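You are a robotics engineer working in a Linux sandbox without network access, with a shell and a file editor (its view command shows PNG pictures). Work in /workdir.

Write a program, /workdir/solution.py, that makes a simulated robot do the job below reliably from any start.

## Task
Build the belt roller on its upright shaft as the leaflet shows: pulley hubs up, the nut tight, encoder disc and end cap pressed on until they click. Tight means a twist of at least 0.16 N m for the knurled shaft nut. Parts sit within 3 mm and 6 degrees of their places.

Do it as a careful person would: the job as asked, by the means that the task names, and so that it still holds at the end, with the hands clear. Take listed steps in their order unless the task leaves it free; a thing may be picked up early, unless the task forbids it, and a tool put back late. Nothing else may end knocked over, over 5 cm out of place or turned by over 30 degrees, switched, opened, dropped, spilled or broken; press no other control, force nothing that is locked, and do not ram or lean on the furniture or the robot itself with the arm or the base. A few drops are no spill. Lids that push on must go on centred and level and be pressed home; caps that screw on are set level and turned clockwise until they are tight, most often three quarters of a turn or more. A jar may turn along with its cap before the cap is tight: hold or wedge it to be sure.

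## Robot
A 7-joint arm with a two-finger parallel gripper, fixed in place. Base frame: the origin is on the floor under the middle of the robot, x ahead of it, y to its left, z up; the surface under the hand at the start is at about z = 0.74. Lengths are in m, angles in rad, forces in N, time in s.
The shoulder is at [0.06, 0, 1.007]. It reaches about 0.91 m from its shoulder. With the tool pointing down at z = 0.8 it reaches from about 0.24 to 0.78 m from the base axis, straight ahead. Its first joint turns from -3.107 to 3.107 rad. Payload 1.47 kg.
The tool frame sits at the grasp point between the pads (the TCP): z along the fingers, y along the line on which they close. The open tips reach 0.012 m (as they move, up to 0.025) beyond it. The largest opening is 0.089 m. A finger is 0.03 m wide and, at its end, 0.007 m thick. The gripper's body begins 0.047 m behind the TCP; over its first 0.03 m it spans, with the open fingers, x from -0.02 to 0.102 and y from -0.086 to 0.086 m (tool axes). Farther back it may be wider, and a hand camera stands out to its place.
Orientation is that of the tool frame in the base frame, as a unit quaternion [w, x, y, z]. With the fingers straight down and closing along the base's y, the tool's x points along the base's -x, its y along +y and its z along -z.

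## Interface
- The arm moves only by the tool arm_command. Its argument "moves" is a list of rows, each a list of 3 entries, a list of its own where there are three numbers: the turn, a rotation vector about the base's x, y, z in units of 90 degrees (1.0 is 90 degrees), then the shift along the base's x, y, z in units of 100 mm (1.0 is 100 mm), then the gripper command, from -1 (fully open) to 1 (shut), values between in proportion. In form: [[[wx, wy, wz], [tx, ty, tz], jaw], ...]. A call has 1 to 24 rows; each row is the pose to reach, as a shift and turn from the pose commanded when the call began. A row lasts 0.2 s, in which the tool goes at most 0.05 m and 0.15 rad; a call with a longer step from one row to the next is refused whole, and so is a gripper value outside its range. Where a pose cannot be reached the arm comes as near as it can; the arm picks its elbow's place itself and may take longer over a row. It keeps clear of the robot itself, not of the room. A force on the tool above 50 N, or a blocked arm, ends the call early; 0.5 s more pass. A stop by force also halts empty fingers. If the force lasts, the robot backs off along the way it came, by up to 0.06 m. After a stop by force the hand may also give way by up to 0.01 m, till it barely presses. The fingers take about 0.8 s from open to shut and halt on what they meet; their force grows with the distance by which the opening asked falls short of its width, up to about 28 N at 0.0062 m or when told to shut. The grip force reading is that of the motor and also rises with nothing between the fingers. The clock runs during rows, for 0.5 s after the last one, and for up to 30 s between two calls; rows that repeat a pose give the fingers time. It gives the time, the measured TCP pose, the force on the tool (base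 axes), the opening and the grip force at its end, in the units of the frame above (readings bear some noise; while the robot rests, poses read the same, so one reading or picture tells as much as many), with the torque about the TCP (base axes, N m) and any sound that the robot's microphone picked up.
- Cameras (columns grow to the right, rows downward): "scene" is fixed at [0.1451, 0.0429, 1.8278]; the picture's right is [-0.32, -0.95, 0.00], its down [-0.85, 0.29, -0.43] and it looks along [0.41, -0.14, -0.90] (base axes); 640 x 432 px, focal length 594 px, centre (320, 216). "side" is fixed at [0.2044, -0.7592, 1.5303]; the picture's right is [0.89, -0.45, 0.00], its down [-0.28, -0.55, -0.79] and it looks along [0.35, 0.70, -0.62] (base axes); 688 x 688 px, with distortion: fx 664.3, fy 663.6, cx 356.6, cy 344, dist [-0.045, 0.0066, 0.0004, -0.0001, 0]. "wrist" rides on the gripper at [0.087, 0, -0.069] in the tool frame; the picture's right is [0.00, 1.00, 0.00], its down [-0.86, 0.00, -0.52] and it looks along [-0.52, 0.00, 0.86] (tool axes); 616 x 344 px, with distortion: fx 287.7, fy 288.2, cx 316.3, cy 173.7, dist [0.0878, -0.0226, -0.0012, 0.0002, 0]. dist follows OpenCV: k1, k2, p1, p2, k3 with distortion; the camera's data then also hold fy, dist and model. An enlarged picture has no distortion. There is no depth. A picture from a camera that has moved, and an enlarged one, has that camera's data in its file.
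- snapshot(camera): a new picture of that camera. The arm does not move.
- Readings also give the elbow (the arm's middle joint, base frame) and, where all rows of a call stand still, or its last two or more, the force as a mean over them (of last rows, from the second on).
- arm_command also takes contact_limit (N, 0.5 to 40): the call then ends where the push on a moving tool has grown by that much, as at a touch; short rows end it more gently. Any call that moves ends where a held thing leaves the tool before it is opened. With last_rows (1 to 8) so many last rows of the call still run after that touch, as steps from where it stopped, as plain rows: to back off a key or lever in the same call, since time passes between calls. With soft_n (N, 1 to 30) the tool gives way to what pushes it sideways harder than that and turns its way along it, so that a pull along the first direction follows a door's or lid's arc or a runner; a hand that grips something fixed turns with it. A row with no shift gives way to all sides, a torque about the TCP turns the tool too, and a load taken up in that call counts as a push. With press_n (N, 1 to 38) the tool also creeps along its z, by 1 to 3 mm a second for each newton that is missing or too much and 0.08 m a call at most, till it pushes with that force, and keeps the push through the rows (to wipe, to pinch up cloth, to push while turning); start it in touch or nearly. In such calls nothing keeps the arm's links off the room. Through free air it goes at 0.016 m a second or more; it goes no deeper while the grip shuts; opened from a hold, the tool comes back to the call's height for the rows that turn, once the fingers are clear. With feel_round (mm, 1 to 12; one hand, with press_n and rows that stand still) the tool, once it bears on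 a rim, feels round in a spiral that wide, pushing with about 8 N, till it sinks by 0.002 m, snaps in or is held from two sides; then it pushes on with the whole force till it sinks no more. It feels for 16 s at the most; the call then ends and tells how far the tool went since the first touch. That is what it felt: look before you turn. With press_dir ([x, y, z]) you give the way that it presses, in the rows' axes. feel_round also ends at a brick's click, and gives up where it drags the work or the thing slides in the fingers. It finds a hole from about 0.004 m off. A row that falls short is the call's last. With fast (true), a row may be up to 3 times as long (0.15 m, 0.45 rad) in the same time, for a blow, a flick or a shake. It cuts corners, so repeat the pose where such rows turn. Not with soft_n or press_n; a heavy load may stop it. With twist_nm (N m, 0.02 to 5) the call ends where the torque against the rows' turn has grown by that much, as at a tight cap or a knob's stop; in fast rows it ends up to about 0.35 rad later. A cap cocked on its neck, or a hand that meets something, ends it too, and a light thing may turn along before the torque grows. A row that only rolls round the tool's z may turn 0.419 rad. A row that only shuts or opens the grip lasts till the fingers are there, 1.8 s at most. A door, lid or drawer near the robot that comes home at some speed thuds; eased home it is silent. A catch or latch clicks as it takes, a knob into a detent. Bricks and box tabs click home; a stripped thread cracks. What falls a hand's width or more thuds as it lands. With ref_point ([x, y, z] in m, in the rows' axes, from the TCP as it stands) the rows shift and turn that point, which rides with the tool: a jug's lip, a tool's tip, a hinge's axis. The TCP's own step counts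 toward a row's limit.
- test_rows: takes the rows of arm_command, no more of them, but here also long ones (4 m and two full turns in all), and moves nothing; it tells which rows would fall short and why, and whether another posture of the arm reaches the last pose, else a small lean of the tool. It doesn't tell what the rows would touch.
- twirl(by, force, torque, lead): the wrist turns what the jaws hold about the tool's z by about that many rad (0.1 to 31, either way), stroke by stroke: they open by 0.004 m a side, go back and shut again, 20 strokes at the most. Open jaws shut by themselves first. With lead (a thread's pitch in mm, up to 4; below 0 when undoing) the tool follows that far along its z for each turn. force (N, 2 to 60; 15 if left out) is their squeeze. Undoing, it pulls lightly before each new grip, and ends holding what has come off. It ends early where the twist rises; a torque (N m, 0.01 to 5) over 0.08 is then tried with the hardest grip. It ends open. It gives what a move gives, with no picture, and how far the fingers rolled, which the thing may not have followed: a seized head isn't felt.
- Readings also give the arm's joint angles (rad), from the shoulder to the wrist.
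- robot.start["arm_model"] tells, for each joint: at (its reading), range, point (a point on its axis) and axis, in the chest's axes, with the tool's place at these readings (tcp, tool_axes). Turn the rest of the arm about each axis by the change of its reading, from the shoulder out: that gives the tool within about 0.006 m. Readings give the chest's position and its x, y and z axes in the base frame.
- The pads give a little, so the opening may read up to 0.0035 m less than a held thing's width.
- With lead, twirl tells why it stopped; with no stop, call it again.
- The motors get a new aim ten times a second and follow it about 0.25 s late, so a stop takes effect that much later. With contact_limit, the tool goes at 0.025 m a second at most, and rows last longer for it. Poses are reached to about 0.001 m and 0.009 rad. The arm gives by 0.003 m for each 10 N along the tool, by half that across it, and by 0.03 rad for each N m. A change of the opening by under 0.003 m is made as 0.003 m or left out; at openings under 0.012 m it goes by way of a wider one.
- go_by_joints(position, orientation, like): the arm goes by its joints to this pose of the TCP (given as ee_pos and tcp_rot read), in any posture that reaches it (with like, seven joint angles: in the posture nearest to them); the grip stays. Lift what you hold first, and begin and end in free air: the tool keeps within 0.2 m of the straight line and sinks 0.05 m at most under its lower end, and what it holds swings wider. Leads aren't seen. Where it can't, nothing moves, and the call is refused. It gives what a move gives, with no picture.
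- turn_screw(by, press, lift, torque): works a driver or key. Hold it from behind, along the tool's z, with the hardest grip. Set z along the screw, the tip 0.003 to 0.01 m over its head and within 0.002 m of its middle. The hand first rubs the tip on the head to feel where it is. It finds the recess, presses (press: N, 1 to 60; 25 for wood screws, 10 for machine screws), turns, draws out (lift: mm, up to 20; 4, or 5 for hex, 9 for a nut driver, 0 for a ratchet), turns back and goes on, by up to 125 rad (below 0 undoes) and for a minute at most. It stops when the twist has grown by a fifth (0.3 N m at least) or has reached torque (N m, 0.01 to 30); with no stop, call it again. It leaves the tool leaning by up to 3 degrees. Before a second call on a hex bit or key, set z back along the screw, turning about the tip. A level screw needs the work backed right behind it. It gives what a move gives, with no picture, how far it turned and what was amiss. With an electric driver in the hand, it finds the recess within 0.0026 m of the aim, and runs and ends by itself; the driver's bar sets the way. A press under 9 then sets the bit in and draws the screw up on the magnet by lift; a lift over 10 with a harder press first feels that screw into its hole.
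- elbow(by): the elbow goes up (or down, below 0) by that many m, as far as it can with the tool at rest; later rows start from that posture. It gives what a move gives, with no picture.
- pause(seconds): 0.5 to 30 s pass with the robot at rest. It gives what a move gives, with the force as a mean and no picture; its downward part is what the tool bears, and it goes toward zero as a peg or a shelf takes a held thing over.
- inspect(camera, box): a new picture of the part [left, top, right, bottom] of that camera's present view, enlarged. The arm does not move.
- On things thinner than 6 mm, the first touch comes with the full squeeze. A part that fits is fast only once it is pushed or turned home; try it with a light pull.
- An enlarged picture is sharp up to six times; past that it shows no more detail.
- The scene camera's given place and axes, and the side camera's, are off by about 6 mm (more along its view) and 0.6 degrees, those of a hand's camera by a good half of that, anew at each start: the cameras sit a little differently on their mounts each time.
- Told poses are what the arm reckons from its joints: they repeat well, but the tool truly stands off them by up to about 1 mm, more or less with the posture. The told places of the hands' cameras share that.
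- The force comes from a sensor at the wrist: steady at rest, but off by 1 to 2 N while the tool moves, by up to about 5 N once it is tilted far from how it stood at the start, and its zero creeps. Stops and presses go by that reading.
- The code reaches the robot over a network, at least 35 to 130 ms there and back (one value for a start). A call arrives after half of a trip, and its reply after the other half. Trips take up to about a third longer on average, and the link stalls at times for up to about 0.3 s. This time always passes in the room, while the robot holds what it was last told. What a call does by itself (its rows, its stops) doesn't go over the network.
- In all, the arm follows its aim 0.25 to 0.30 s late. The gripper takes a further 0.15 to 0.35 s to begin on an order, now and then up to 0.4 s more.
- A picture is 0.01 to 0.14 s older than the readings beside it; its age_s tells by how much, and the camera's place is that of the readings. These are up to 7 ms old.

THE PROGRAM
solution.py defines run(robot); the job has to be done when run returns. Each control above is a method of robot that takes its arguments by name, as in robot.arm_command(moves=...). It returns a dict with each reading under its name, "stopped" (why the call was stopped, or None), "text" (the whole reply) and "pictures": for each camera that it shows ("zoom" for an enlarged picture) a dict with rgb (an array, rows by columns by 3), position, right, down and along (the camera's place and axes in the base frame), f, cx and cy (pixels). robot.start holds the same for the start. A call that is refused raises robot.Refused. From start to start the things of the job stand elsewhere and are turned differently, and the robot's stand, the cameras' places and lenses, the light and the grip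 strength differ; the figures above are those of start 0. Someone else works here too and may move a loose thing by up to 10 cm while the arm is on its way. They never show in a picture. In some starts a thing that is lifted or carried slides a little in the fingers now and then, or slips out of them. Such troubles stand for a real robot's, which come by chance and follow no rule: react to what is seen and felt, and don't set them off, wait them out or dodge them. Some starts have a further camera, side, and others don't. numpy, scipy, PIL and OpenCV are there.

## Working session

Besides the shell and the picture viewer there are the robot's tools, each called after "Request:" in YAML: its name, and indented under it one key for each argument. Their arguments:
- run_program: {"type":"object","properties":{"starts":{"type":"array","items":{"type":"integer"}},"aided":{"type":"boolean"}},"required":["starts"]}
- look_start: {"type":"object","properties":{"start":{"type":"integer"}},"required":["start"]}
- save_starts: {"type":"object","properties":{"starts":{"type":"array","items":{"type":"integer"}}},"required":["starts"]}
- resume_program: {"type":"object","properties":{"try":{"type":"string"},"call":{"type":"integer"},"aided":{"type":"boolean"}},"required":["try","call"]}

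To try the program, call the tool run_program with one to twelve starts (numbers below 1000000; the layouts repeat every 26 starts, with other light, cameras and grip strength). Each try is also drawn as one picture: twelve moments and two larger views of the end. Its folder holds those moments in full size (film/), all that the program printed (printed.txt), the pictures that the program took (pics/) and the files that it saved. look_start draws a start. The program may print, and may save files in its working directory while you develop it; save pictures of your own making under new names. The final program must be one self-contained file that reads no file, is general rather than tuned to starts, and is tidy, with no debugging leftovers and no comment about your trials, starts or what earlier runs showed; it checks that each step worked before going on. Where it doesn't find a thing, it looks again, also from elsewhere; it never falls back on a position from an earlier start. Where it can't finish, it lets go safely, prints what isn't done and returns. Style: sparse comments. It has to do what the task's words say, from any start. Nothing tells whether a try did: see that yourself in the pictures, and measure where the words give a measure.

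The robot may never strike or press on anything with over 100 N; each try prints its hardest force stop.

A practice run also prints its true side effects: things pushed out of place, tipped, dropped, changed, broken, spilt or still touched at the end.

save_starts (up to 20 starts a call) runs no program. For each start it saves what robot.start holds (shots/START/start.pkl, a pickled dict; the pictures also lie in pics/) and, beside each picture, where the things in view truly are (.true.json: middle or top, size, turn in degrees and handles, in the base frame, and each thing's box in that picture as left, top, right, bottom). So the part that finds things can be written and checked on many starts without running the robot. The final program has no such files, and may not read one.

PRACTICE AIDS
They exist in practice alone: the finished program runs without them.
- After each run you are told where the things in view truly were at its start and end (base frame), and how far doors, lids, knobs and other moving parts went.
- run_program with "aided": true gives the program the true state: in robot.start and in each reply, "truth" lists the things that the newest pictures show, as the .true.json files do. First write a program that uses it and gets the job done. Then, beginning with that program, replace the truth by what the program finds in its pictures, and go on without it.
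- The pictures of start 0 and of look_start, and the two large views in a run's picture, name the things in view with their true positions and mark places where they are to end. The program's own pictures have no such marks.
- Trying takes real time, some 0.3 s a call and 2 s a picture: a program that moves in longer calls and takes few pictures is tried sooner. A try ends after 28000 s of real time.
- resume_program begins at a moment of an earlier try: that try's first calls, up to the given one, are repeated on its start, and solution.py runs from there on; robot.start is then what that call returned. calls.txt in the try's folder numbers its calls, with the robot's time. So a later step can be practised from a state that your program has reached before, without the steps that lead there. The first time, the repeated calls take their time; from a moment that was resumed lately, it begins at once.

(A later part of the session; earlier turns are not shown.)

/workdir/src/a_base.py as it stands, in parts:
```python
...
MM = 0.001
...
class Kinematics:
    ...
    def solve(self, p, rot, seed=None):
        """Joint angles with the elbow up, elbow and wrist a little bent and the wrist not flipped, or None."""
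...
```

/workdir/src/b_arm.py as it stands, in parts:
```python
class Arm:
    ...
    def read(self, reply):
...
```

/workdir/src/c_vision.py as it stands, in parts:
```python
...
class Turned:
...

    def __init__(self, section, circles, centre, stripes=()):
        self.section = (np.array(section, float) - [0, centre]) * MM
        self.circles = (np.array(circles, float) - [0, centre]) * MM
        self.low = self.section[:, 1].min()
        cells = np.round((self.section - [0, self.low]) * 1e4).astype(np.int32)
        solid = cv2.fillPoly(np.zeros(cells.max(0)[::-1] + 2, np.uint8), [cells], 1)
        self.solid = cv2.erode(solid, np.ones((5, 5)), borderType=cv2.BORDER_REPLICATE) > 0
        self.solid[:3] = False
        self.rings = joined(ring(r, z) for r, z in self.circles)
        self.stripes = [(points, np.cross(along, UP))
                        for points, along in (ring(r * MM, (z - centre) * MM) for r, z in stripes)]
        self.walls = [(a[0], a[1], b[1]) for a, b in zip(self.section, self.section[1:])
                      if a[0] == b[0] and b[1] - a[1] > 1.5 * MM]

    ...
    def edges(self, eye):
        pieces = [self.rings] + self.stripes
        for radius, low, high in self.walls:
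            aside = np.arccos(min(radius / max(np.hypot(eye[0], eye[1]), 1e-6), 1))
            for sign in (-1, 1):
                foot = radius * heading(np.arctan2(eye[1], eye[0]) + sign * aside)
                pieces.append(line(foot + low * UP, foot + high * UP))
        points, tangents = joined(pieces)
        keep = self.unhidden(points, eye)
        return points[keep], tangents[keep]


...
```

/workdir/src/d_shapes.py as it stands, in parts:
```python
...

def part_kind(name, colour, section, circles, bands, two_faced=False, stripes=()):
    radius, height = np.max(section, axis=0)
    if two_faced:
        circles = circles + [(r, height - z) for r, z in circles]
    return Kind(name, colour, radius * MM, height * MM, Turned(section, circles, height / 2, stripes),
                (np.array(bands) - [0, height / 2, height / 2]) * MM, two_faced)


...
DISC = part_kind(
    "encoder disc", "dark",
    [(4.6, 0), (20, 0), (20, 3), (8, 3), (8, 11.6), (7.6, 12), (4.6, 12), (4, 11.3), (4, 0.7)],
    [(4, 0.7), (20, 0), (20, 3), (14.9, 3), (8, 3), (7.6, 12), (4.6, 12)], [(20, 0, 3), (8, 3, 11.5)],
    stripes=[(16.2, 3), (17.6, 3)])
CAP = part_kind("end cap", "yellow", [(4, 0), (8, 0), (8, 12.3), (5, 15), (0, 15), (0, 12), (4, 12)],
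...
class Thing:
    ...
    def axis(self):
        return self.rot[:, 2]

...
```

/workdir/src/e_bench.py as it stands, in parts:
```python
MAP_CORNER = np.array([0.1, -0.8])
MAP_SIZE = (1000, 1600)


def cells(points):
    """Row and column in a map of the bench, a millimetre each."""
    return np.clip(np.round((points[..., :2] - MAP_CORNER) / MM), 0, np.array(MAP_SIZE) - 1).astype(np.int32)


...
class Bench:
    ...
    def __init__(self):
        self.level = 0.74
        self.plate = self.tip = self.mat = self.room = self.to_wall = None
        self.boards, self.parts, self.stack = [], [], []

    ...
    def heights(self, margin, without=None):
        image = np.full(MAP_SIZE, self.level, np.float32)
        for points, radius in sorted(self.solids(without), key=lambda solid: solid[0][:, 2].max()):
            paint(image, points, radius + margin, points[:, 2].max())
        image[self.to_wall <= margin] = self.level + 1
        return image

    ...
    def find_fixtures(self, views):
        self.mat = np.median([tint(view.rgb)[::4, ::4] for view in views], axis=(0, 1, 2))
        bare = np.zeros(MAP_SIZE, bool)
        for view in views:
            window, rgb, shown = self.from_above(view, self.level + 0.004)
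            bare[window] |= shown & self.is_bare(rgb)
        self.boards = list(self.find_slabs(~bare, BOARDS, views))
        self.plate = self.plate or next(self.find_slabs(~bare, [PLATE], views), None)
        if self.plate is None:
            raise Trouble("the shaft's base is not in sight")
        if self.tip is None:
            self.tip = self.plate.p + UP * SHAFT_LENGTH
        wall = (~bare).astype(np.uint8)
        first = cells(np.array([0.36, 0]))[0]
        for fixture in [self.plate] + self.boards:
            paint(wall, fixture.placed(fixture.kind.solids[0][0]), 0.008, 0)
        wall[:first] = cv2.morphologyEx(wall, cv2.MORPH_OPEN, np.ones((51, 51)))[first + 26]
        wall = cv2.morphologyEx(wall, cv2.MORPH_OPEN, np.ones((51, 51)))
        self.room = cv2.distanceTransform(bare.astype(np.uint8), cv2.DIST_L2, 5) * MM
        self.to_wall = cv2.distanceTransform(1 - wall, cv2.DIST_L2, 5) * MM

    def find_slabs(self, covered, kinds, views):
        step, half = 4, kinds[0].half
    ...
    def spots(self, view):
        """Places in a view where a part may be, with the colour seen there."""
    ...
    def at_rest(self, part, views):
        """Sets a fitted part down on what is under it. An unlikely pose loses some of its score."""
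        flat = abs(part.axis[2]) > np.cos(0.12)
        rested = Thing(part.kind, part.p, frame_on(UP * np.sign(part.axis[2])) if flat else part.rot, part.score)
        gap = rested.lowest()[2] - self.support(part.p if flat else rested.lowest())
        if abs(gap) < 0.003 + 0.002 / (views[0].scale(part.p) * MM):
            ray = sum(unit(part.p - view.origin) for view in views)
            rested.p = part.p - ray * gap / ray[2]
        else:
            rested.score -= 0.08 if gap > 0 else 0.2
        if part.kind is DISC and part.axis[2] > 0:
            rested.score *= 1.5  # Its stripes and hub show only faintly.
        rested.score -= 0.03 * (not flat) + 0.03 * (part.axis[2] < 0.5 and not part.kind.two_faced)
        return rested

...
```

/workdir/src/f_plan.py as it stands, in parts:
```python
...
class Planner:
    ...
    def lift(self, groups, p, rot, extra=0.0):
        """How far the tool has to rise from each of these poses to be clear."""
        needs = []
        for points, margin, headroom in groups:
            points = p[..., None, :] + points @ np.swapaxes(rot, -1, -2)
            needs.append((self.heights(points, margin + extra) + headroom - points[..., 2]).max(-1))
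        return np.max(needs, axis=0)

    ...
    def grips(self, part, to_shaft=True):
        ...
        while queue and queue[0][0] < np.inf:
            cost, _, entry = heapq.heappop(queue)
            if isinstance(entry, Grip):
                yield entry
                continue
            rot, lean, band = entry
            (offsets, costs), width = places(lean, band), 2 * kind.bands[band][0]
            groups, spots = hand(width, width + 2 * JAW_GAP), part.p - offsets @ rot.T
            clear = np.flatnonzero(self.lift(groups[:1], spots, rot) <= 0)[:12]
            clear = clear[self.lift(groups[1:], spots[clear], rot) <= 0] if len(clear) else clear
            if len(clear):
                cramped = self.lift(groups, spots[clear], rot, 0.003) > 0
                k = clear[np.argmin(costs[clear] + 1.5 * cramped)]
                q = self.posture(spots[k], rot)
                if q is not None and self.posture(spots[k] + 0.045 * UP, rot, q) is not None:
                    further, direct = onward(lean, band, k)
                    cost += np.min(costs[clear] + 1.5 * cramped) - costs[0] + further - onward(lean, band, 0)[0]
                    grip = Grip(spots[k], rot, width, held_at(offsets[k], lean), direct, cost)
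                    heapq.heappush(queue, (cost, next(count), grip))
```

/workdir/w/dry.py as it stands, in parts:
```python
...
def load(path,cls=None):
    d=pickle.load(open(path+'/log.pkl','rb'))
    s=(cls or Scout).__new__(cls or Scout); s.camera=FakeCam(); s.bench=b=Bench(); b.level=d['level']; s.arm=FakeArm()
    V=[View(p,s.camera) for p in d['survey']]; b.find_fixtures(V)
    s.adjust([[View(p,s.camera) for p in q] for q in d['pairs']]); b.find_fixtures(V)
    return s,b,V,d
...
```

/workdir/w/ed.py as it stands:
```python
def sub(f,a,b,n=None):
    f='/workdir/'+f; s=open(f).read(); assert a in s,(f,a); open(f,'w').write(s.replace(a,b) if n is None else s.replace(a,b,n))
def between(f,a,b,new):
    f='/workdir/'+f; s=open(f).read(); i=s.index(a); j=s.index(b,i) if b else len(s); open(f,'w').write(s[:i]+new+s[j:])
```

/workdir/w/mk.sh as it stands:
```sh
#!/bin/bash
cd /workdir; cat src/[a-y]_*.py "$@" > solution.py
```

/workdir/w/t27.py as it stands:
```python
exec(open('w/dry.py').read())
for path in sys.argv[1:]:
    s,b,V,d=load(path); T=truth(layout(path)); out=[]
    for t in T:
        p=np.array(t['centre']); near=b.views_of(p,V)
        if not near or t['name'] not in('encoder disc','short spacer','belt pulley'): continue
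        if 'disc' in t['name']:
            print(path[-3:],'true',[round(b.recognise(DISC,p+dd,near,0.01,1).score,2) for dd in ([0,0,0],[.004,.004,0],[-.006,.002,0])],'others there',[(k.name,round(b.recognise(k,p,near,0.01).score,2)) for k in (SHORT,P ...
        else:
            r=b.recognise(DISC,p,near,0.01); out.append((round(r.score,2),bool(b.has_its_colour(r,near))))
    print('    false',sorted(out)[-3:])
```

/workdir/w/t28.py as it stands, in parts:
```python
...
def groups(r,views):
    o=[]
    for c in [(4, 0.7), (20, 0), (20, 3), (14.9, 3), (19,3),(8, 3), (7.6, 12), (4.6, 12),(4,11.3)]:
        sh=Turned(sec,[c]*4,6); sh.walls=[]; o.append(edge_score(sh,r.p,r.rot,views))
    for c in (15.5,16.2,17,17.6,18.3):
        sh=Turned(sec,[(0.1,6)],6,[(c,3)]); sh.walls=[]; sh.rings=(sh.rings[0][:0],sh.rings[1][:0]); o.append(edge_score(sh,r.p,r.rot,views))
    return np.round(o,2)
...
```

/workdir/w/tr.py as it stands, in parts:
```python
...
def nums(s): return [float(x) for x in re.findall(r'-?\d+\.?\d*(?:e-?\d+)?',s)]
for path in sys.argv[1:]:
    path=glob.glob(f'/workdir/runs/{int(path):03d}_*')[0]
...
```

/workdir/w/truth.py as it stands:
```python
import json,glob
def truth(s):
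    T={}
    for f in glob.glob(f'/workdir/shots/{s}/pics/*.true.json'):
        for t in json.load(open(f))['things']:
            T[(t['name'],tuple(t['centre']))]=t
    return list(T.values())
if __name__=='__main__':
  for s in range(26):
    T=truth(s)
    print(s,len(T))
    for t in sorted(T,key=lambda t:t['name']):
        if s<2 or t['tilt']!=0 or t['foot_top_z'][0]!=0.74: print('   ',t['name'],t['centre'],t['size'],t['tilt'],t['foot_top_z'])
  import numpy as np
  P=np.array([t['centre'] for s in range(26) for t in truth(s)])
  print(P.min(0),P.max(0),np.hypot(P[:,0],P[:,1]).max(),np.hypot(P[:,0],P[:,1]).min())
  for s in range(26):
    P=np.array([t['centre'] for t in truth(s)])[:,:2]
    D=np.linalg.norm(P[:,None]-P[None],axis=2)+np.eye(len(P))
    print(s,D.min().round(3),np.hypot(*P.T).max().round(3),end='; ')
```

View /workdir/w/a.png

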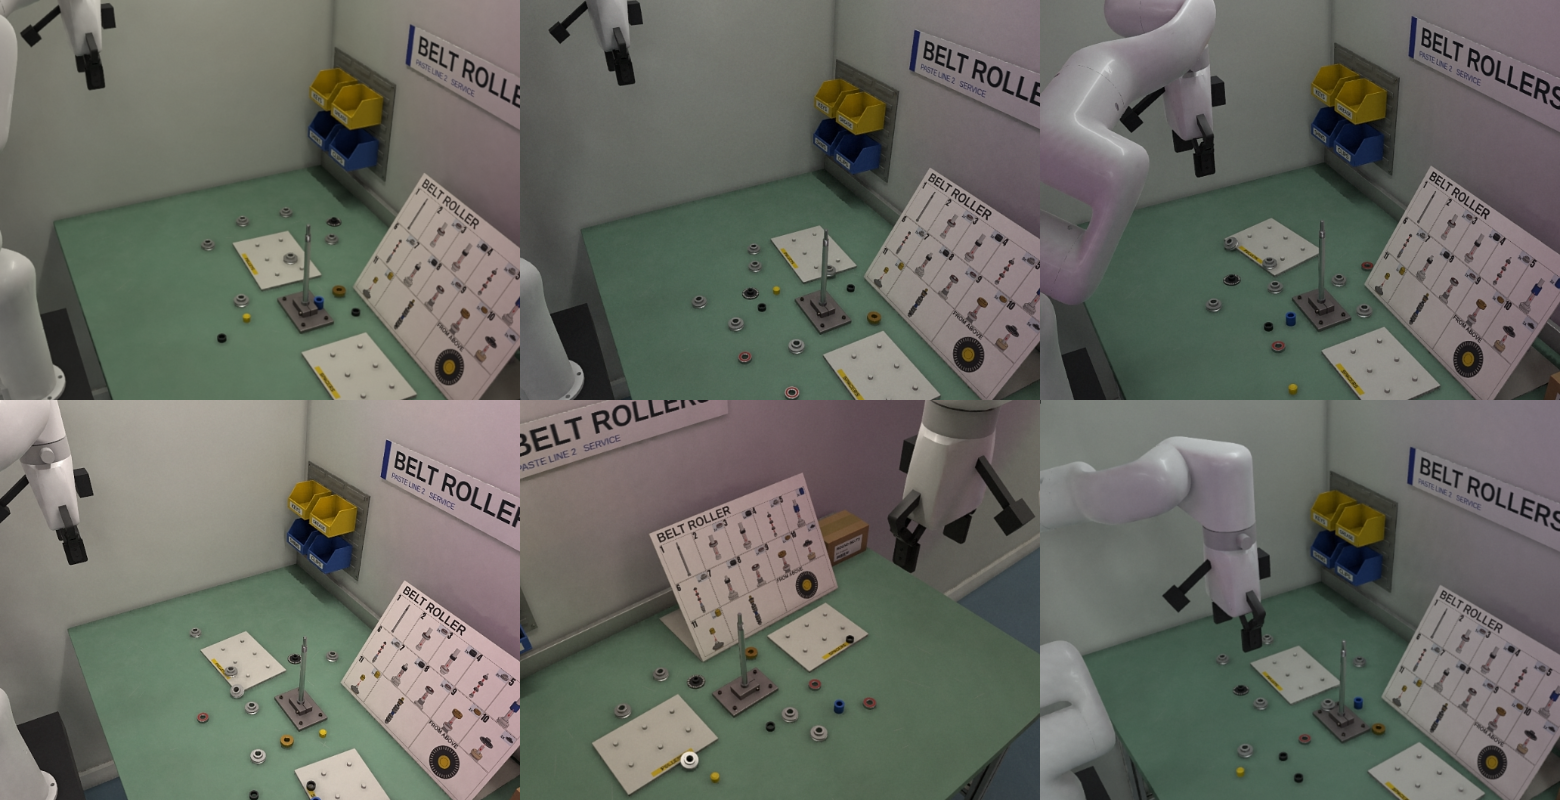

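```bash
cd /workdir && python - <<'E'
import cv2,numpy as np
a=cv2.imread('shots/0/pics/000_side.png'); b=cv2.imread('shots/0/pics/000_scene.png')
def grid(im,z):
    im=cv2.resize((255*(im/255.)**.7).astype(np.uint8),None,fx=z,fy=z,interpolation=cv2.INTER_CUBIC); return im
A=grid(a[40:560,340:688],1.8); B=grid(b[:300,:560],1.8)
o=np.zeros((936,A.shape[1]+B.shape[1],3),np.uint8); o[:len(A),:A.shape[1]]=A; o[:len(B),A.shape[1]:]=B; cv2.imwrite('w/a.png',o); print(A.shape,B.shape)
E
python w/truth.py | tail -2 | head -1; python - <<'E'
import sys; sys.path.insert(0,'/workdir/w')
from truth import truth
for s in range(26):
    for t in truth(s):
        c=t['centre']
        if c[0]>0.76 or abs(c[1])>0.4: print(s,t['name'][-6:],c[:2],end='; ')
E
```

```text
(936, 626, 3) (540, 1008, 3)
[ 0.367 -0.455  0.744] [0.865 0.508 0.761] 0.9178932399794651 0.3682241165377412
0 spacer [0.628, -0.422]; 1 spacer [0.764, -0.089]; 1 pulley [0.802, 0.135]; 1 earing [0.729, -0.455]; 2 pulley [0.533, 0.488]; 3 pulley [0.578, 0.415]; 3 r disc [0.772, 0.22]; 4 pulley [0.768, 0.021]; 4 spacer [0.782, -0.095]; 4 nd cap [0.637, -0.442]; 5 pulley [0.559, 0.406]; 5 earing [0.805, 0.178]; 6 spacer [0.618, -0.439]; 6 pulley [0.847, 0.215]; 6 r disc [0.793, 0.007]; 7 pulley [0.79, 0.268]; 7 pulley [0.762, 0.339]; 7 pulley [0.682, 0.508]; 9 pulley [0.844, 0.058]; 9 pulley [0.805, 0.172]; 9 ft nut [0.768, -0.133]; 9 r disc [0.779, 0.009]; 10 earing [0.775, 0.117]; 11 pulley [0.801, 0.306]; 11 pulley [0.853, 0.153]; 11 r disc [0.493, 0.419]; 12 pulley [0.773, 0.196]; 14 pulley [0.86, 0.066]; 14 r disc [0.767, 0.108]; 15 pulley [0.805, 0.378]; 15 pulley [0.778, 0.165]; 16 pulley [0.797, 0.232]; 17 pulley [0.715, 0.434]; 17 pulley [0.57, 0.415]; 17 pulley [0.862, 0.212]; 18 pulley [0.729, 0.401]; 18 pulley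 [0.594, 0.491]; 18 pulley [0.812, 0.428]; 19 pulley [0.836, 0.36]; 19 pulley [0.773, 0.366]; 20 pulley [0.783, 0.089]; 20 pulley [0.823, 0.27]; 21 pulley [0.767, 0.378]; 21 pulley [0.818, 0.217]; 21 r disc [0.865, 0.291]; 22 pulley [0.792, 0.376]; 23 ft nut [0.698, -0.421]; 24 pulley [0.783, 0.211]; 24 pulley [0.789, 0.053]; 24 earing [0.535, -0.446]; 24 nd cap [0.7, -0.447]; 25 pulley [0.78, -0.021]; 
```

View /workdir/w/a.png

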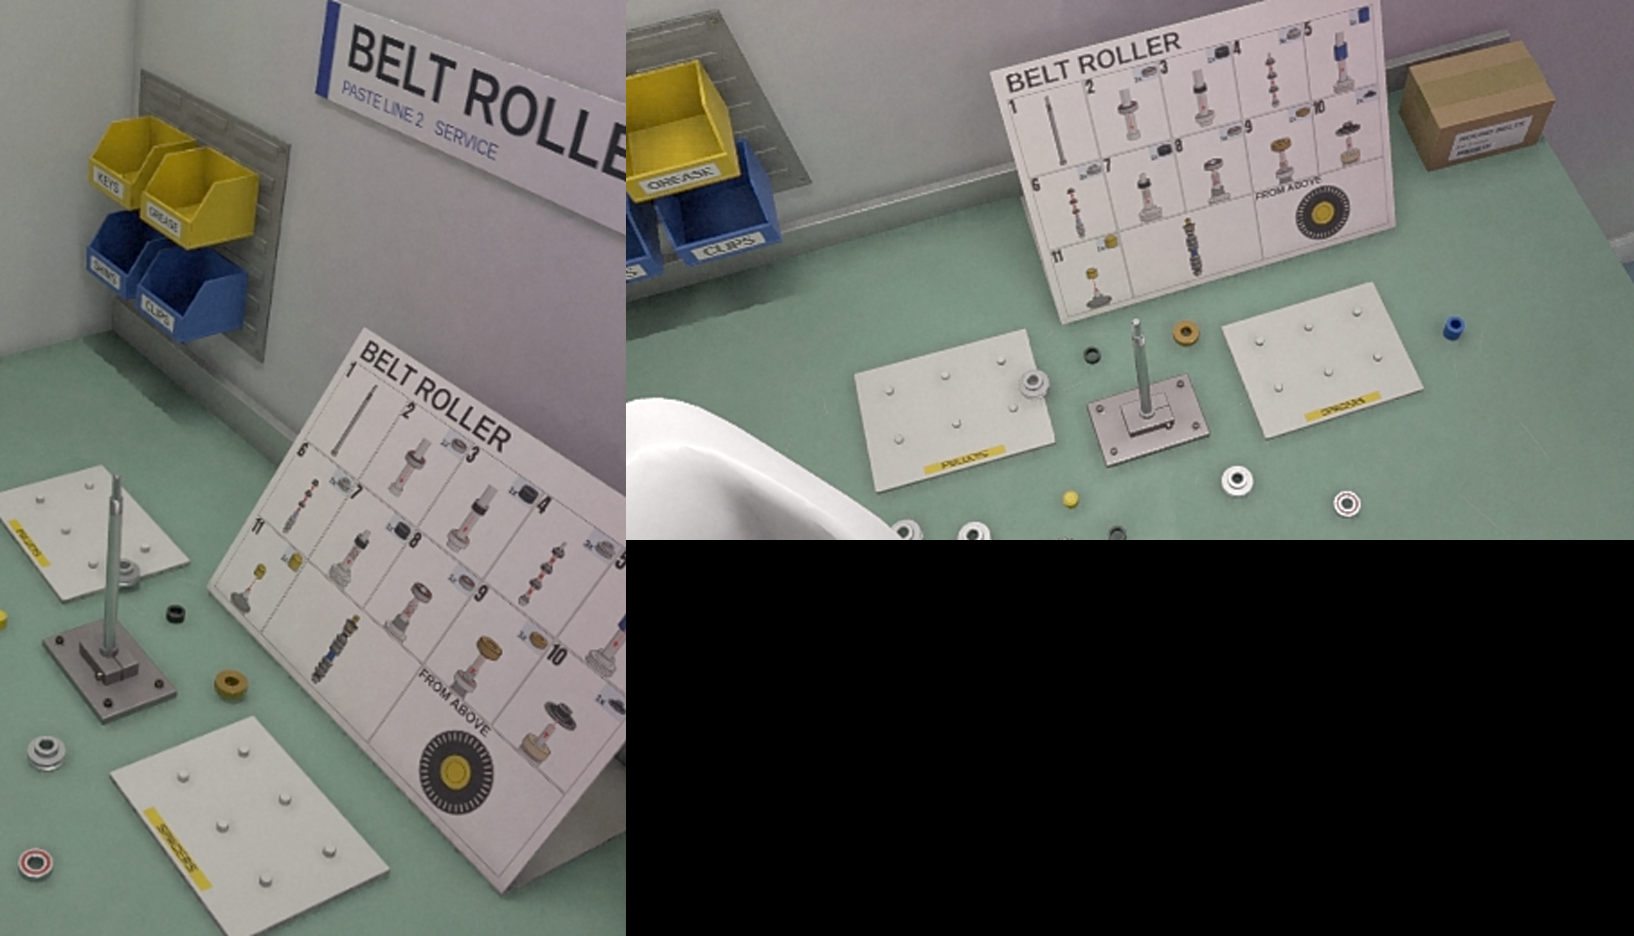

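```bash
cd /workdir && python - <<'E'
import json,numpy as np,cv2
np.set_printoptions(precision=3,suppress=True)
cs=json.load(open('shots/0/pics/000_side.json')); cc=json.load(open('shots/0/pics/000_scene.json'))
def ray(c,u,v):
    if 'dist' in c:
        x,y=cv2.undistortPoints(np.array([[[u,v]]],float),np.array([[c['f'],0,c['cx']],[0,c['fy'],c['cy']],[0,0,1]]),np.array(c['dist']))[0,0]
    else: x,y=(u-c['cx'])/c['f'],(v-c['cy'])/c['f']
    r=x*np.array(c['right'])+y*np.array(c['down'])+np.array(c['along']); return np.array(c['position']),r/np.linalg.norm(r)
def tri(a,b):
    R=[ray(cs,340+a[0]/1.8,40+a[1]/1.8),ray(cc,(b[0]-626)/1.8,b[1]/1.8)]
    M=[np.eye(3)-np.outer(r,r) for o,r in R]; p=np.linalg.solve(sum(M),sum(m@o for m,(o,r) in zip(M,R))); return p,round(np.linalg.norm(M[0]@(p-R[0][0])),4)
print('leaf top-left',tri((365,328),(990,70)),'foot left',tri((207,589),(1062,324)),'foot right',tri((502,893),(1396,226)))
print('blue bin front bottom right',tri((183,342),(781,240)),'yellow front bottom right',tri((187,250),(740,175)),'panel bottom right',tri((264,362),(811,183)),'tip',tri((116,476),(1136,320)))
E
```

```text
leaf top-left (array([0.934, 0.004, 0.999]), np.float64(0.0042)) foot left (array([0.783, 0.003, 0.735]), np.float64(0.0058)) foot right (array([ 0.782, -0.42 ,  0.742]), np.float64(0.0059))
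blue bin front bottom right (array([0.908, 0.268, 0.861]), np.float64(0.0072)) yellow front bottom right (array([0.905, 0.267, 0.977]), np.float64(0.0054)) panel bottom right (array([1.   , 0.23 , 0.831]), np.float64(0.0076)) tip (array([ 0.633, -0.055,  0.96 ]), np.float64(0.0036))
```

```bash
cd /workdir && python - <<'E'
exec(open('/workdir/w/ed.py').read())
sub('src/e_bench.py','''        image[self.to_wall <= margin] = self.level + 1
''','''        walled = self.to_wall <= margin
        image = np.maximum(image, self.level + walled * (0.005 + np.cumsum(walled, 0) * WALL_SLOPES * MM))
        if margin > 0.0055:
            image[cells(np.array([self.back - BIN_DEPTH - margin, 0]))[0]:] = self.level + 1
''')
sub('src/e_bench.py','''MAP_SIZE = (1000, 1600)
''','''MAP_SIZE = (1000, 1600)
WALL_SLOPES = np.where(np.abs(np.arange(MAP_SIZE[1]) * MM + MAP_CORNER[1]) < 0.5, 1.9, 1000)  # The leaflet leans back.
BIN_DEPTH = 0.09
''')
sub('src/e_bench.py','self.room = self.to_wall = None','self.room = self.to_wall = self.back = None')
sub('src/e_bench.py','''        self.to_wall = cv2.distanceTransform(1 - wall, cv2.DIST_L2, 5) * MM
''','''        self.to_wall = cv2.distanceTransform(1 - wall, cv2.DIST_L2, 5) * MM
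        self.back = MAP_CORNER[0] + MM * np.flatnonzero((wall == 0).sum(1) > 250).max()
''')
sub('src/e_bench.py','''            rested.score -= 0.08 if gap > 0 else 0.2
        if part.kind is DISC and part.axis[2] > 0:
            rested.score *= 1.5  # Its stripes and hub show only faintly.
''','''            rested.score -= 0.08 if gap > -0.007 else 0.3
''')
sub('src/d_shapes.py','''    [(4, 0.7), (20, 0), (20, 3), (14.9, 3), (8, 3), (7.6, 12), (4.6, 12)], [(20, 0, 3), (8, 3, 11.5)],
    stripes=[(16.2, 3), (17.6, 3)])''','''    [(4, 0.7), (20, 0), (14.9, 3), (7.6, 12), (4, 11.3)] + [(8, 3), (4.6, 12)] * 2, [(20, 0, 3), (8, 3, 11.5)])''')
sub('src/d_shapes.py',', two_faced=False, stripes=()):',', two_faced=False):')
sub('src/d_shapes.py','height / 2, stripes),','height / 2),')
sub('src/c_vision.py','centre, stripes=()):','centre):')
between('src/c_vision.py','        self.stripes =','        self.walls =','')
sub('src/c_vision.py','[self.rings] + self.stripes','[self.rings]')
E
python w/t26.py | head -9; export OMP_NUM_THREADS=1; (python w/t27.py runs/028_start104 runs/023_start{27,29} runs/024_start{80,86} > w/o1.txt 2>&1 &  python w/t27.py runs/024_start{89,91,97,99} > w/o2.txt 2>&1; wait); cat w/o1.txt w/o2.txt
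```

```text
-35 bb........bbbbk........b
-28 bbb........kbb........bb
-20 bb.........ooo.........b
-10 bb.........bbb.........b
20 bb.........bbb.........b
30 bbb........bbb........bb
38 bbb........bbb........bb
45 bbb.......bbbb........bb
53 bbb........bbb........bb
104 true [0.42, 0.41, 0.41] others there [('short spacer', 0.27), ('pulley', 0.19), ('encoder disc', 0.42)] 0
    false [(0.34, False), (0.35, False), (0.39, False)]
t27 true [0.36, 0.36, 0.36] others there [('short spacer', 0.28), ('pulley', 0.13), ('encoder disc', 0.36)] 0
    false [(0.35, False), (0.35, True), (0.38, False)]
t29 true [0.43, 0.43, 0.43] others there [('short spacer', 0.27), ('pulley', 0.19), ('encoder disc', 0.43)] 0
    false [(0.33, False), (0.34, False), (0.35, False)]
t80 true [0.46, 0.46, 0.46] others there [('short spacer', 0.25), ('pulley', 0.22), ('encoder disc', 0.46)] 0
    false [(0.37, False), (0.37, True), (0.38, False)]
t86 true [0.45, 0.45, 0.45] others there [('short spacer', 0.23), ('pulley', 0.23), ('encoder disc', 0.45)] 0
    false [(0.37, False), (0.38, False), (0.4, False)]
t89 true [0.37, 0.37, 0.37] others there [('short spacer', 0.21), ('pulley', 0.14), ('encoder disc', 0.38)] 0
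    false [(0.31, False), (0.32, False), (0.33, False)]
t91 true [0.36, 0.36, 0.36] others there [('short spacer', 0.21), ('pulley', 0.16), ('encoder disc', 0.36)] 0
    false [(0.32, False), (0.33, False), (0.4, True)]
t97 true [0.4, 0.4, 0.4] others there [('short spacer', 0.28), ('pulley', 0.16), ('encoder disc', 0.4)] 0
    false [(0.37, False), (0.39, False), (0.39, True)]
t99 true [0.44, 0.44, 0.44] others there [('short spacer', 0.28), ('pulley', 0.24), ('encoder disc', 0.44)] 0
    false [(0.37, False), (0.38, False), (0.41, False)]
```

```bash
cd /workdir && python - <<'E'
exec(open('/workdir/w/ed.py').read())
sub('src/f_plan.py','''<= 0)[:12]
            clear = clear[self.lift(groups[1:], spots[clear], rot) <= 0] if len(clear) else clear
''','''<= 0)
            clear = np.r_[clear[:12], clear[12::4]]
            clear = clear[self.lift(groups[1:], spots[clear], rot) <= 0][:12] if len(clear) else clear
''')
E
export OMP_NUM_THREADS=1; (python w/sim.py runs/024_start99 > w/o1.txt 2>&1 &  python w/sim.py runs/023_start29 > w/o2.txt 2>&1; wait); cat w/o1.txt w/o2.txt; w/mk.sh w/log.py
```

```text
runs/024_start99 14 []
   set-lon bea:45/59 sho:38/50 pul:38/63 pul:38/47 pul:0/65 lon:0/45 pul:0/27 pul:0/11 pul:0/0 sho:0/0 bea:0/0 nut:0/0 enc:45/0 end:0/0 | moves 273 bad 0 t 49
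runs/023_start29 14 [('short spacer', 41)]
   bea:45/59 sho:38/50 pul:38/63 pul:38/47 pul:0/65 lon:0/45 pul:0/27 pul:0/11 pul:0/0 sho:60/0 bea:0/0 nut:0/0 enc:10/0 end:-10/0 | moves 264 bad 1 t 45
```

Request:
run_program:
  starts: [131,132,133,134,135,136]

```text
start 131: the program ran to its end; ended at 1535 s after 935 calls; force stops 0; side effects: none; picture: runs/030_start131/film.png
truly, at the start (base frame, m): ball bearing middle [0.621, -0.017, 0.744], turned 19.0 degrees; short spacer middle [0.764, -0.089, 0.745], turned 128.0 degrees; belt pulley middle [0.6, -0.123, 0.748], turned -14.0 degrees; belt pulley middle [0.564, -0.038, 0.748], turned 113.0 degrees; belt pulley middle [0.532, -0.1, 0.748], turned -86.0 degrees; long spacer middle [0.662, -0.396, 0.751], turned -91.0 degrees; belt pulley middle [0.571, 0.25, 0.748], turned 145.0 degrees; belt pulley middle [0.802, 0.135, 0.748], turned -21.0 degrees; belt pulley middle [0.709, 0.064, 0.756], turned 78.0 degrees; short spacer middle [0.573, -0.196, 0.745], turned -60.0 degrees; ball bearing middle [0.729, -0.455, 0.744], turned -135.0 degrees; knurled shaft nut middle [0.679, -0.146, 0.746], turned -177.0 degrees; encoder disc middle [0.747, -0.017, 0.746], turned -137.0 degrees; shaft end cap middle [0.544, -0.269, 0.747], turned -16.0 degrees
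truly, at the end (base frame, m): ball bearing middle [0.685, -0.055, 0.923], turned 13.0 degrees; short spacer middle [0.685, -0.055, 0.914], turned 153.0 degrees; belt pulley middle [0.685, -0.055, 0.901], turned 21.0 degrees; belt pulley middle [0.685, -0.055, 0.816], turned 97.0 degrees; belt pulley middle [0.685, -0.055, 0.831], turned -83.0 degrees; long spacer middle [0.685, -0.055, 0.85], turned -74.0 degrees; belt pulley middle [0.685, -0.055, 0.885], turned 118.0 degrees; belt pulley middle [0.685, -0.055, 0.8], turned -154.0 degrees; belt pulley middle [0.685, -0.055, 0.869], turned 67.0 degrees; short spacer middle [0.685, -0.055, 0.787], turned -158.0 degrees; ball bearing middle [0.685, -0.055, 0.778], turned 164.0 degrees; knurled shaft nut middle [0.685, -0.055, 0.935], turned -75.0 degrees; encoder disc middle [0.685, -0.055, 0.949], turned 170.0 degrees; shaft end cap middle [0.685, -0.055, 0.963], turned 9.0 degrees
Trying again: stopped in row 5: the held thing left the tool; the commanded pose is now the measured one
Trying again: stopped in row 7: the held thing left the tool; the commanded pose is now the measured one
Trying again: the pulley did not go onto the shaft
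Trying again: the nut does not sit well in the hand
Trying again: the nut does not sit well in the hand
Trying again: stopped in row 4: the held thing left the tool; the commanded pose is now the measured one
done

start 132: the program ran to its end; ended at 1009 s after 589 calls; force stops 0; side effects: none; picture: runs/030_start132/film.png
truly, at the start (base frame, m): ball bearing middle [0.728, 0.065, 0.744], turned 12.0 degrees; short spacer middle [0.606, 0.021, 0.749], turned 178.0 degrees; belt pulley middle [0.406, 0.263, 0.748], turned -48.0 degrees; belt pulley middle [0.648, 0.162, 0.755], turned 37.0 degrees; belt pulley middle [0.508, 0.171, 0.748], turned 120.0 degrees; long spacer middle [0.453, 0.027, 0.751], turned 160.0 degrees; belt pulley middle [0.68, 0.218, 0.756], turned -98.0 degrees; belt pulley middle [0.533, 0.488, 0.748], turned 77.0 degrees; belt pulley middle [0.575, 0.218, 0.756], turned 98.0 degrees; short spacer middle [0.656, -0.184, 0.753], turned -16.0 degrees; ball bearing middle [0.61, -0.132, 0.752], turned 131.0 degrees; knurled shaft nut middle [0.457, -0.037, 0.746], turned 20.0 degrees; encoder disc middle [0.525, 0.016, 0.746], turned 58.0 degrees; shaft end cap middle [0.517, 0.228, 0.747], turned -126.0 degrees
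truly, at the end (base frame, m): ball bearing middle [0.635, 0.095, 0.923], turned -24.0 degrees; short spacer middle [0.635, 0.095, 0.914], turned -66.0 degrees; belt pulley middle [0.635, 0.095, 0.885], turned -64.0 degrees; belt pulley middle [0.635, 0.095, 0.901], turned -39.0 degrees; belt pulley middle [0.635, 0.094, 0.8], turned 0.0 degrees; long spacer middle [0.635, 0.094, 0.85], turned 177.0 degrees; belt pulley middle [0.635, 0.095, 0.831], turned -95.0 degrees; belt pulley middle [0.635, 0.095, 0.816], turned -65.0 degrees; belt pulley middle [0.635, 0.094, 0.869], turned 87.0 degrees; short spacer middle [0.635, 0.094, 0.787], turned -95.0 degrees; ball bearing middle [0.635, 0.095, 0.778], turned 71.0 degrees; knurled shaft nut middle [0.635, 0.095, 0.935], turned 31.0 degrees; encoder disc middle [0.635, 0.095, 0.949], turned 62.0 degrees; shaft end cap middle [0.635, 0.095, 0.964], turned -147.0 degrees; spacer board middle [0.656, -0.109, 0.747], turned -93.0 degrees
done

start 133: the program ran to its end; ended at 1114 s after 668 calls; force stops 0; side effects: none; picture: runs/030_start133/film.png
truly, at the start (base frame, m): ball bearing middle [0.539, -0.019, 0.744], turned 115.0 degrees; short spacer middle [0.737, -0.283, 0.75], turned -63.0 degrees; belt pulley middle [0.577, 0.207, 0.756], turned 36.0 degrees; belt pulley middle [0.402, 0.101, 0.748], turned 128.0 degrees; belt pulley middle [0.578, 0.415, 0.748], turned 157.0 degrees; long spacer middle [0.547, -0.124, 0.751], turned -144.0 degrees; belt pulley middle [0.525, 0.32, 0.748], turned -4.0 degrees; belt pulley middle [0.501, 0.058, 0.748], turned 25.0 degrees; belt pulley middle [0.627, 0.136, 0.748], turned -112.0 degrees; short spacer middle [0.544, -0.167,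 0.745], turned 169.0 degrees; ball bearing middle [0.62, -0.114, 0.752], turned 132.0 degrees; knurled shaft nut middle [0.466, -0.14, 0.746], turned -179.0 degrees; encoder disc middle [0.772, 0.22, 0.746], turned 87.0 degrees; shaft end cap middle [0.711, 0.057, 0.747], turned 40.0 degrees
truly, at the end (base frame, m): ball bearing middle [0.635, 0.045, 0.778], turned 13.0 degrees; short spacer middle [0.635, 0.045, 0.914], turned -92.0 degrees; belt pulley middle [0.635, 0.045, 0.885], turned 19.0 degrees; belt pulley middle [0.635, 0.045, 0.816], turned 35.0 degrees; belt pulley middle [0.635, 0.045, 0.869], turned 119.0 degrees; long spacer middle [0.635, 0.045, 0.85], turned -130.0 degrees; belt pulley middle [0.635, 0.045, 0.831], turned -48.0 degrees; belt pulley middle [0.636, 0.045, 0.901], turned 14.0 degrees; belt pulley middle [0.635, 0.045, 0.8], turned -132.0 degrees; short spacer middle [0.635, 0.045, 0.787], turned 163.0 degrees; ball bearing middle [0.635, 0.045, 0.923], turned 151.0 degrees; knurled shaft nut middle [0.635, 0.045, 0.935], turned -157.0 degrees; encoder disc middle [0.635, 0.045, 0.949], turned 134.0 degrees; shaft end cap middle [0.635, 0.045, 0.963], turned 45.0 degrees
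Trying again: the encoder disc did not go onto the shaft
done

start 134: the program ran to its end; ended at 1645 s after 1044 calls; force stops 0; side effects: none; picture: runs/030_start134/film.png
truly, at the start (base frame, m): ball bearing middle [0.583, -0.067, 0.744], turned -89.0 degrees; short spacer middle [0.735, -0.125, 0.745], turned 88.0 degrees; belt pulley middle [0.768, 0.021, 0.748], turned -73.0 degrees; belt pulley middle [0.535, 0.074, 0.748], turned -79.0 degrees; belt pulley middle [0.556, 0.227, 0.748], turned 13.0 degrees; long spacer middle [0.782, -0.095, 0.751], turned 1.0 degrees; belt pulley middle [0.658, 0.209, 0.756], turned 1.0 degrees; belt pulley middle [0.649, 0.029, 0.748], turned -14.0 degrees; belt pulley middle [0.624, 0.122, 0.756], turned 91.0 degrees; short spacer middle [0.516, -0.383, 0.749], turned 60.0 degrees; ball bearing middle [0.536, -0.078, 0.744], turned 103.0 degrees; knurled shaft nut middle [0.497, 0.0, 0.746], turned -13.0 degrees; encoder disc middle [0.591, 0.329, 0.746], turned -140.0 degrees; shaft end cap middle [0.637, -0.442, 0.747], turned -83.0 degrees
truly, at the end (base frame, m): ball bearing middle [0.685, -0.055, 0.923], turned -64.0 degrees; short spacer middle [0.685, -0.055, 0.914], turned 118.0 degrees; belt pulley middle [0.685, -0.055, 0.885], turned -111.0 degrees; belt pulley middle [0.685, -0.055, 0.8], turned -102.0 degrees; belt pulley middle [0.685, -0.055, 0.816], turned -39.0 degrees; long spacer middle [0.685, -0.055, 0.85], turned -48.0 degrees; belt pulley middle [0.685, -0.056, 0.869], turned -18.0 degrees; belt pulley middle [0.685, -0.055, 0.901], turned 10.0 degrees; belt pulley middle [0.685, -0.055, 0.831], turned 69.0 degrees; short spacer middle [0.685, -0.055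, 0.787], turned 130.0 degrees; ball bearing middle [0.685, -0.055, 0.778], turned 100.0 degrees; knurled shaft nut middle [0.685, -0.055, 0.935], turned 6.0 degrees; encoder disc middle [0.685, -0.055, 0.949], turned -173.0 degrees; shaft end cap middle [0.685, -0.055, 0.963], turned -19.0 degrees
Trying again: the short spacer did not go onto the shaft
Trying again: the nut does not sit well in the hand
Trying again: the nut does not sit well in the hand
Trying again: the encoder disc did not go onto the shaft
Trying again: the encoder disc did not go onto the shaft
Trying again: the end cap did not go onto the shaft
Trying again: the end cap did not go onto the shaft
done

start 135: the program ran to its end; ended at 1208 s after 687 calls; force stops 0; side effects: none; picture: runs/030_start135/film.png
truly, at the start (base frame, m): ball bearing middle [0.502, 0.031, 0.744], turned -151.0 degrees; short spacer middle [0.511, 0.095, 0.745], turned 6.0 degrees; belt pulley middle [0.438, 0.214, 0.748], turned 65.0 degrees; belt pulley middle [0.582, 0.208, 0.748], turned -15.0 degrees; belt pulley middle [0.606, 0.287, 0.756], turned 59.0 degrees; long spacer middle [0.56, 0.089, 0.751], turned 166.0 degrees; belt pulley middle [0.559, 0.406, 0.755], turned -93.0 degrees; belt pulley middle [0.719, 0.163, 0.748], turned -59.0 degrees; belt pulley middle [0.712, 0.045, 0.748], turned 144.0 degrees; short spacer middle [0.568, -0.288, 0.745], turned 10.0 degrees; ball bearing middle [0.805, 0.178, 0.744], turned 97.0 degrees; knurled shaft nut middle [0.531, -0.187, 0.746], turned -86.0 degrees; encoder disc middle [0.51, 0.283, 0.746], turned 172.0 degrees; shaft end cap middle [0.474, -0.087, 0.747], turned 94.0 degrees
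truly, at the end (base frame, m): ball bearing middle [0.635, 0.095, 0.923], turned -141.0 degrees; short spacer middle [0.635, 0.095, 0.914], turned -14.0 degrees; belt pulley middle [0.635, 0.095, 0.816], turned -65.0 degrees; belt pulley middle [0.635, 0.094, 0.869], turned -24.0 degrees; belt pulley middle [0.635, 0.095, 0.831], turned 39.0 degrees; long spacer middle [0.635, 0.094, 0.85], turned 135.0 degrees; belt pulley middle [0.635, 0.095, 0.901], turned -83.0 degrees; belt pulley middle [0.635, 0.095, 0.8], turned -67.0 degrees; belt pulley middle [0.635, 0.095, 0.885], turned 120.0 degrees; short spacer middle [0.635, 0.094, 0.787], turned -61.0 degrees; ball bearing middle [0.635, 0.094, 0.778], turned 119.0 degrees; knurled shaft nut middle [0.635, 0.095, 0.935], turned -59.0 degrees; encoder disc middle [0.635, 0.095, 0.949], turned 134.0 degrees; shaft end cap middle [0.635, 0.095, 0.963], turned 116.0 degrees; spacer board middle [0.645, -0.115, 0.747], turned -90.0 degrees
Trying again: stopped in row 4: the held thing left the tool; the commanded pose is now the measured one
Trying again: stopped in row 7: the held thing left the tool; the commanded pose is now the measured one
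done

start 136: the program ran to its end; ended at 1160 s after 674 calls; force stops 0; side effects: none; picture: runs/030_start136/film.png
truly, at the start (base frame, m): ball bearing middle [0.468, -0.191, 0.744], turned -76.0 degrees; short spacer middle [0.618, -0.439, 0.745], turned 17.0 degrees; belt pulley middle [0.43, -0.004, 0.748], turned -116.0 degrees; belt pulley middle [0.847, 0.215, 0.748], turned 151.0 degrees; belt pulley middle [0.696, -0.04, 0.748], turned 113.0 degrees; long spacer middle [0.673, -0.314, 0.759], turned 35.0 degrees; belt pulley middle [0.475, -0.094, 0.748], turned -149.0 degrees; belt pulley middle [0.461, 0.183, 0.748], turned 177.0 degrees; belt pulley middle [0.501, 0.097, 0.748], turned -113.0 degrees; short spacer middle [0.629, -0.145, 0.755], turned 30.0 degrees; ball bearing middle [0.374, -0.275, 0.744], turned 26.0 degrees; knurled shaft nut middle [0.54, -0.162, 0.746], turned 101.0 degrees; encoder disc middle [0.793, 0.007, 0.746], turned -136.0 degrees; shaft end cap middle [0.524, -0.112, 0.747], turned -67.0 degrees
truly, at the end (base frame, m): ball bearing middle [0.635, -0.106, 0.923], turned -56.0 degrees; short spacer middle [0.635, -0.105, 0.787], turned 31.0 degrees; belt pulley middle [0.635, -0.105, 0.831], turned -128.0 degrees; belt pulley middle [0.635, -0.105, 0.8], turned 32.0 degrees; belt pulley middle [0.635, -0.105, 0.869], turned 94.0 degrees; long spacer middle [0.635, -0.105, 0.85], turned 59.0 degrees; belt pulley middle [0.635, -0.105, 0.885], turned -143.0 degrees; belt pulley middle [0.635, -0.105, 0.901], turned 136.0 degrees; belt pulley middle [0.635, -0.105, 0.816], turned -141.0 degrees; short spacer middle [0.635, -0.105, 0.914], turned -131.0 degrees; ball bearing middle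 [0.635, -0.105, 0.778], turned 50.0 degrees; knurled shaft nut middle [0.635, -0.105, 0.935], turned 105.0 degrees; encoder disc middle [0.635, -0.105, 0.949], turned -132.0 degrees; shaft end cap middle [0.635, -0.105, 0.963], turned -47.0 degrees; pulley board middle [0.645, 0.11, 0.747], turned -90.0 degrees
Trying again: the pulley did not go onto the shaft
done
```

```bash
cd /workdir && sed -i 's|^for path in sys.argv\[1:\]:|for path in [p for a in sys.argv[1:] for p in sorted(glob.glob(f"/workdir/runs/{int(a):03d}_*") if int(a)<100 else glob.glob(f"/workdir/runs/*_start{a}"))[(0 if int(a)<100 else -1):]]:|; /path=glob.glob(f/d' w/tr.py && N=30 python w/tr.py 131 134 | cut -c1-170
```

```text
== 030_start131 layout 1
   237 pulley {} [ 0.623 -0.0897 0.9652] [60.7 34.9] F [-0.3 -0.2 0.5] open 0.0 row 5: the held thing left the tool; the commanded pose is heard: thud
   237 TROUBLE in hover row 5: the held thing left the tool; the commanded pose is now the measured one
   265 parts 10 of 10 []
   286 pulley in hand 0.37 [ 0.5 0.1 30.1] -0.2 planned [ 0. 0. 27.5] 0.0 w 0.021 open 0.0203 direct True cost 1.6
   288 pulley in hand 0.35 [ 0.3 -0. 30.2] -0.1 planned [ 0. 0. 27.5] 0.0 w 0.021 open 0.0203 direct True cost 1.6
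   293 pulley {'contact_limit': 5} [ 0.684 -0.0554 0.9562] [-0.1 0.5] F [-0.4 0.1 -0.3] open 0.0203 row 4: TOUCH
   294 pulley {'contact_limit': 5} [ 0.6839 -0.0552 0.9558] [-0. 0.3] F [-0.4 0.1 -0.1] open 0.0203 row 3: TOUCH
   353 pulley {} [0.6186 0.0036 0.8048] [ 65.8 -58.5] F [-0.4 -0.1 0.1] open 0.0 row 7: the held thing left the tool; the commanded pose is
   353 TROUBLE in hover row 7: the held thing left the tool; the commanded pose is now the measured one
   382 parts 8 of 8 [('pulley', [0.604, 0.085, 0.751], 0.42, 15)]
   420 study pulley [0.6033 0.0838 0.7513] moved [-0.4 -1.2 -0. ] score 0.50 tilt 15
   480 pulley {'contact_limit': 5} [ 0.6815 -0.0487 0.979 ] [-0.8 0.4] F [-1. -1.1 -0.5] open 0.0203 row 4: TOUCH
   481 pulley {'contact_limit': 5} [ 0.6815 -0.0488 0.9789] [-0.8 0.5] F [-1.8 -0.8 -1.1] open 0.0203 row 3: TOUCH
   482 pulley {'contact_limit': 5} [ 0.6816 -0.0487 0.9793] [-0.8 0.3] F [-0.6 -0.8 -0.5] open 0.0203 row 3: TOUCH
   483 pulley {'contact_limit': 5} [ 0.6814 -0.0487 0.9787] [-0.7 0.3] F [-0.7 -0.9 -0.7] open 0.0203 row 3: TOUCH
   484 TROUBLE in thread the pulley did not go onto the shaft
   490 pulley {'contact_limit': 3} [ 0.4945 -0.0593 0.7778] [183.9 -0.3] F [-0.9 0.6 0. ] open 0.0203 row 10: TOUCH
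   492 pulley set down pulley [ 0.5002 -0.0546 0.7469]
   520 parts 6 of 6 []
   552 pulley {'contact_limit': 5} [ 0.6841 -0.0551 0.9289] [0.2 0.1] F [-4. -0.4 1.6] open 0.0207 row 4: TOUCH
   591 on shaft short spacer -2.5
   641 nut in hand 0.30 [ 1.2 -0. 26.8] 4.2 planned [ 4.5 0. 23.7] 0.0 w 0.030 open 0.0293 direct True cost 0.4
   648 nut in hand 0.29 [ 1.5 -0.2 26.7] 4.3 planned [ 4.5 0. 23.7] 0.0 w 0.030 open 0.0293 direct True cost 0.4
   650 TROUBLE in hover the nut does not sit well in the hand
   655 nut {'contact_limit': 3} [ 0.4949 -0.1282 0.7695] [184.2 74.9] F [-1.1 0.2 0.4] open 0.0293 row 10: TOUCH
   657 nut set down nut [ 0.4999 -0.1297 0.7458]
   685 parts 3 of 3 []
   700 nut in hand 0.33 [-3.4 -0.1 25.7] -4.6 planned [ 0. 0. 23.7] 0.0 w 0.030 open 0.0289 direct True cost 0.1
   706 nut in hand 0.30 [-3.1 -0. 26.5] 2.6 planned [ 0. 0. 23.7] 0.0 w 0.030 open 0.0289 direct True cost 0.1
   708 TROUBLE in hover the nut does not sit well in the hand
   ... 6 more
   {'study': 0.45, 'sight': 0.38, 'hand': 0.26, 'twirls': 3, 'nutz': 0.9574, 'tight': 1, 'encoder': 38.0, 'end cap': 30.0, 'end': '935 1535s cpu 184'}
== 030_start134 layout 4
   89 bearing in hand 0.54 [-13. 0.1 23.4] 50.4 planned [-13.5 0. 23.2] 45.0 w 0.028 open 0.0268 direct True cost 2.7
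   116 study short spacer [ 0.5159 -0.3822 0.7486] moved [ 0.2 -0.1 0. ] score 0.56 tilt 34
   427 short spacer {'contact_limit': 5} [ 0.6901 -0.0558 0.9679] [-0.4 0.4] F [-0.1 0.5 0.4] open 0.0187 row 4: TOUCH
   428 short spacer {'contact_limit': 5} [ 0.6904 -0.0558 0.9683] [-0.7 0.4] F [-0.4 0.2 0.7] open 0.0187 row 3: TOUCH
   429 short spacer {'contact_limit': 5} [ 0.6901 -0.0559 0.9679] [-0.4 0.5] F [-0.1 0.4 0.5] open 0.0187 row 3: TOUCH
   430 short spacer {'contact_limit': 5} [ 0.6902 -0.0559 0.9681] [-0.5 0.5] F [0.3 0.3 0.4] open 0.0187 row 3: TOUCH
   431 TROUBLE in thread the short spacer did not go onto the shaft
   437 short spacer {'contact_limit': 3} [ 0.4652 -0.0701 0.7662] [224.5 14.2] F [0. 0.4 1.5] open 0.0187 row 11: TOUCH
   439 short spacer set down short spacer [ 0.4599 -0.0691 0.7443]
   467 parts 5 of 5 []
   557 nut in hand 0.32 [-4.2 -0.1 26.2] -4.6 planned [ 0. 0. 23.7] 0.0 w 0.030 open 0.0292 direct True cost 0.1
   559 nut in hand 0.30 [-5.7 0.5 28.6] 3.7 planned [ 0. 0. 23.7] 0.0 w 0.030 open 0.0292 direct True cost 0.1
   561 TROUBLE in hover the nut does not sit well in the hand
   566 nut {'contact_limit': 3} [ 0.5171 -0.1108 0.77 ] [168.5 55.7] F [0.1 0.1 0.9] open 0.0292 row 11: TOUCH
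   568 nut set down nut [ 0.5159 -0.1105 0.7453]
   596 parts 3 of 3 []
   617 nut in hand 0.32 [-3.9 0.1 26.6] -4.2 planned [ 0. 0. 23.7] 0.0 w 0.030 open 0.0292 direct True cost 0.1
   619 nut in hand 0.29 [-4.8 0.3 28.9] 3.9 planned [ 0. 0. 23.7] 0.0 w 0.030 open 0.0292 direct True cost 0.1
   621 nut in hand 0.32 [-8.8 -0.1 32.3] 6.0 planned [ 0. 0. 23.7] 0.0 w 0.030 open 0.0292 direct True cost 0.1
   621 TROUBLE in hover the nut does not sit well in the hand
   627 nut {'contact_limit': 3} [ 0.4963 -0.0409 0.7706] [193.2 -14.4] F [-0.2 0.6 0. ] open 0.0292 row 13: TOUCH
   629 nut set down nut [ 0.4912 -0.0404 0.7375]
   657 parts 3 of 3 []
   704 on shaft nut 2.3
   732 TROUBLE in thread the encoder disc did not go onto the shaft
   737 encoder disc {'contact_limit': 3} [ 0.4909 -0.1151 0.7689] [193.7 60. ] F [-0.2 0.9 0.3] open 0.0157 row 10: TOUCH
   739 encoder disc set down encoder disc [ 0.4907 -0.1149 0.7451]
   767 parts 2 of 2 []
   798 TROUBLE in thread the encoder disc did not go onto the shaft
   803 encoder disc {'contact_limit': 3} [ 0.5002 -0.0353 0.7684] [184. -19.7] F [0.1 1. 0.3] open 0.0157 row 11: TOUCH
   ... 10 more
   {'study': 0.51, 'sight': 0.35, 'hand': 0.29, 'twirls': 3, 'nutz': 0.958, 'tight': 1, 'encoder': 22.0, 'end cap': 22.0, 'end': '1044 1645s cpu 156'}
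```

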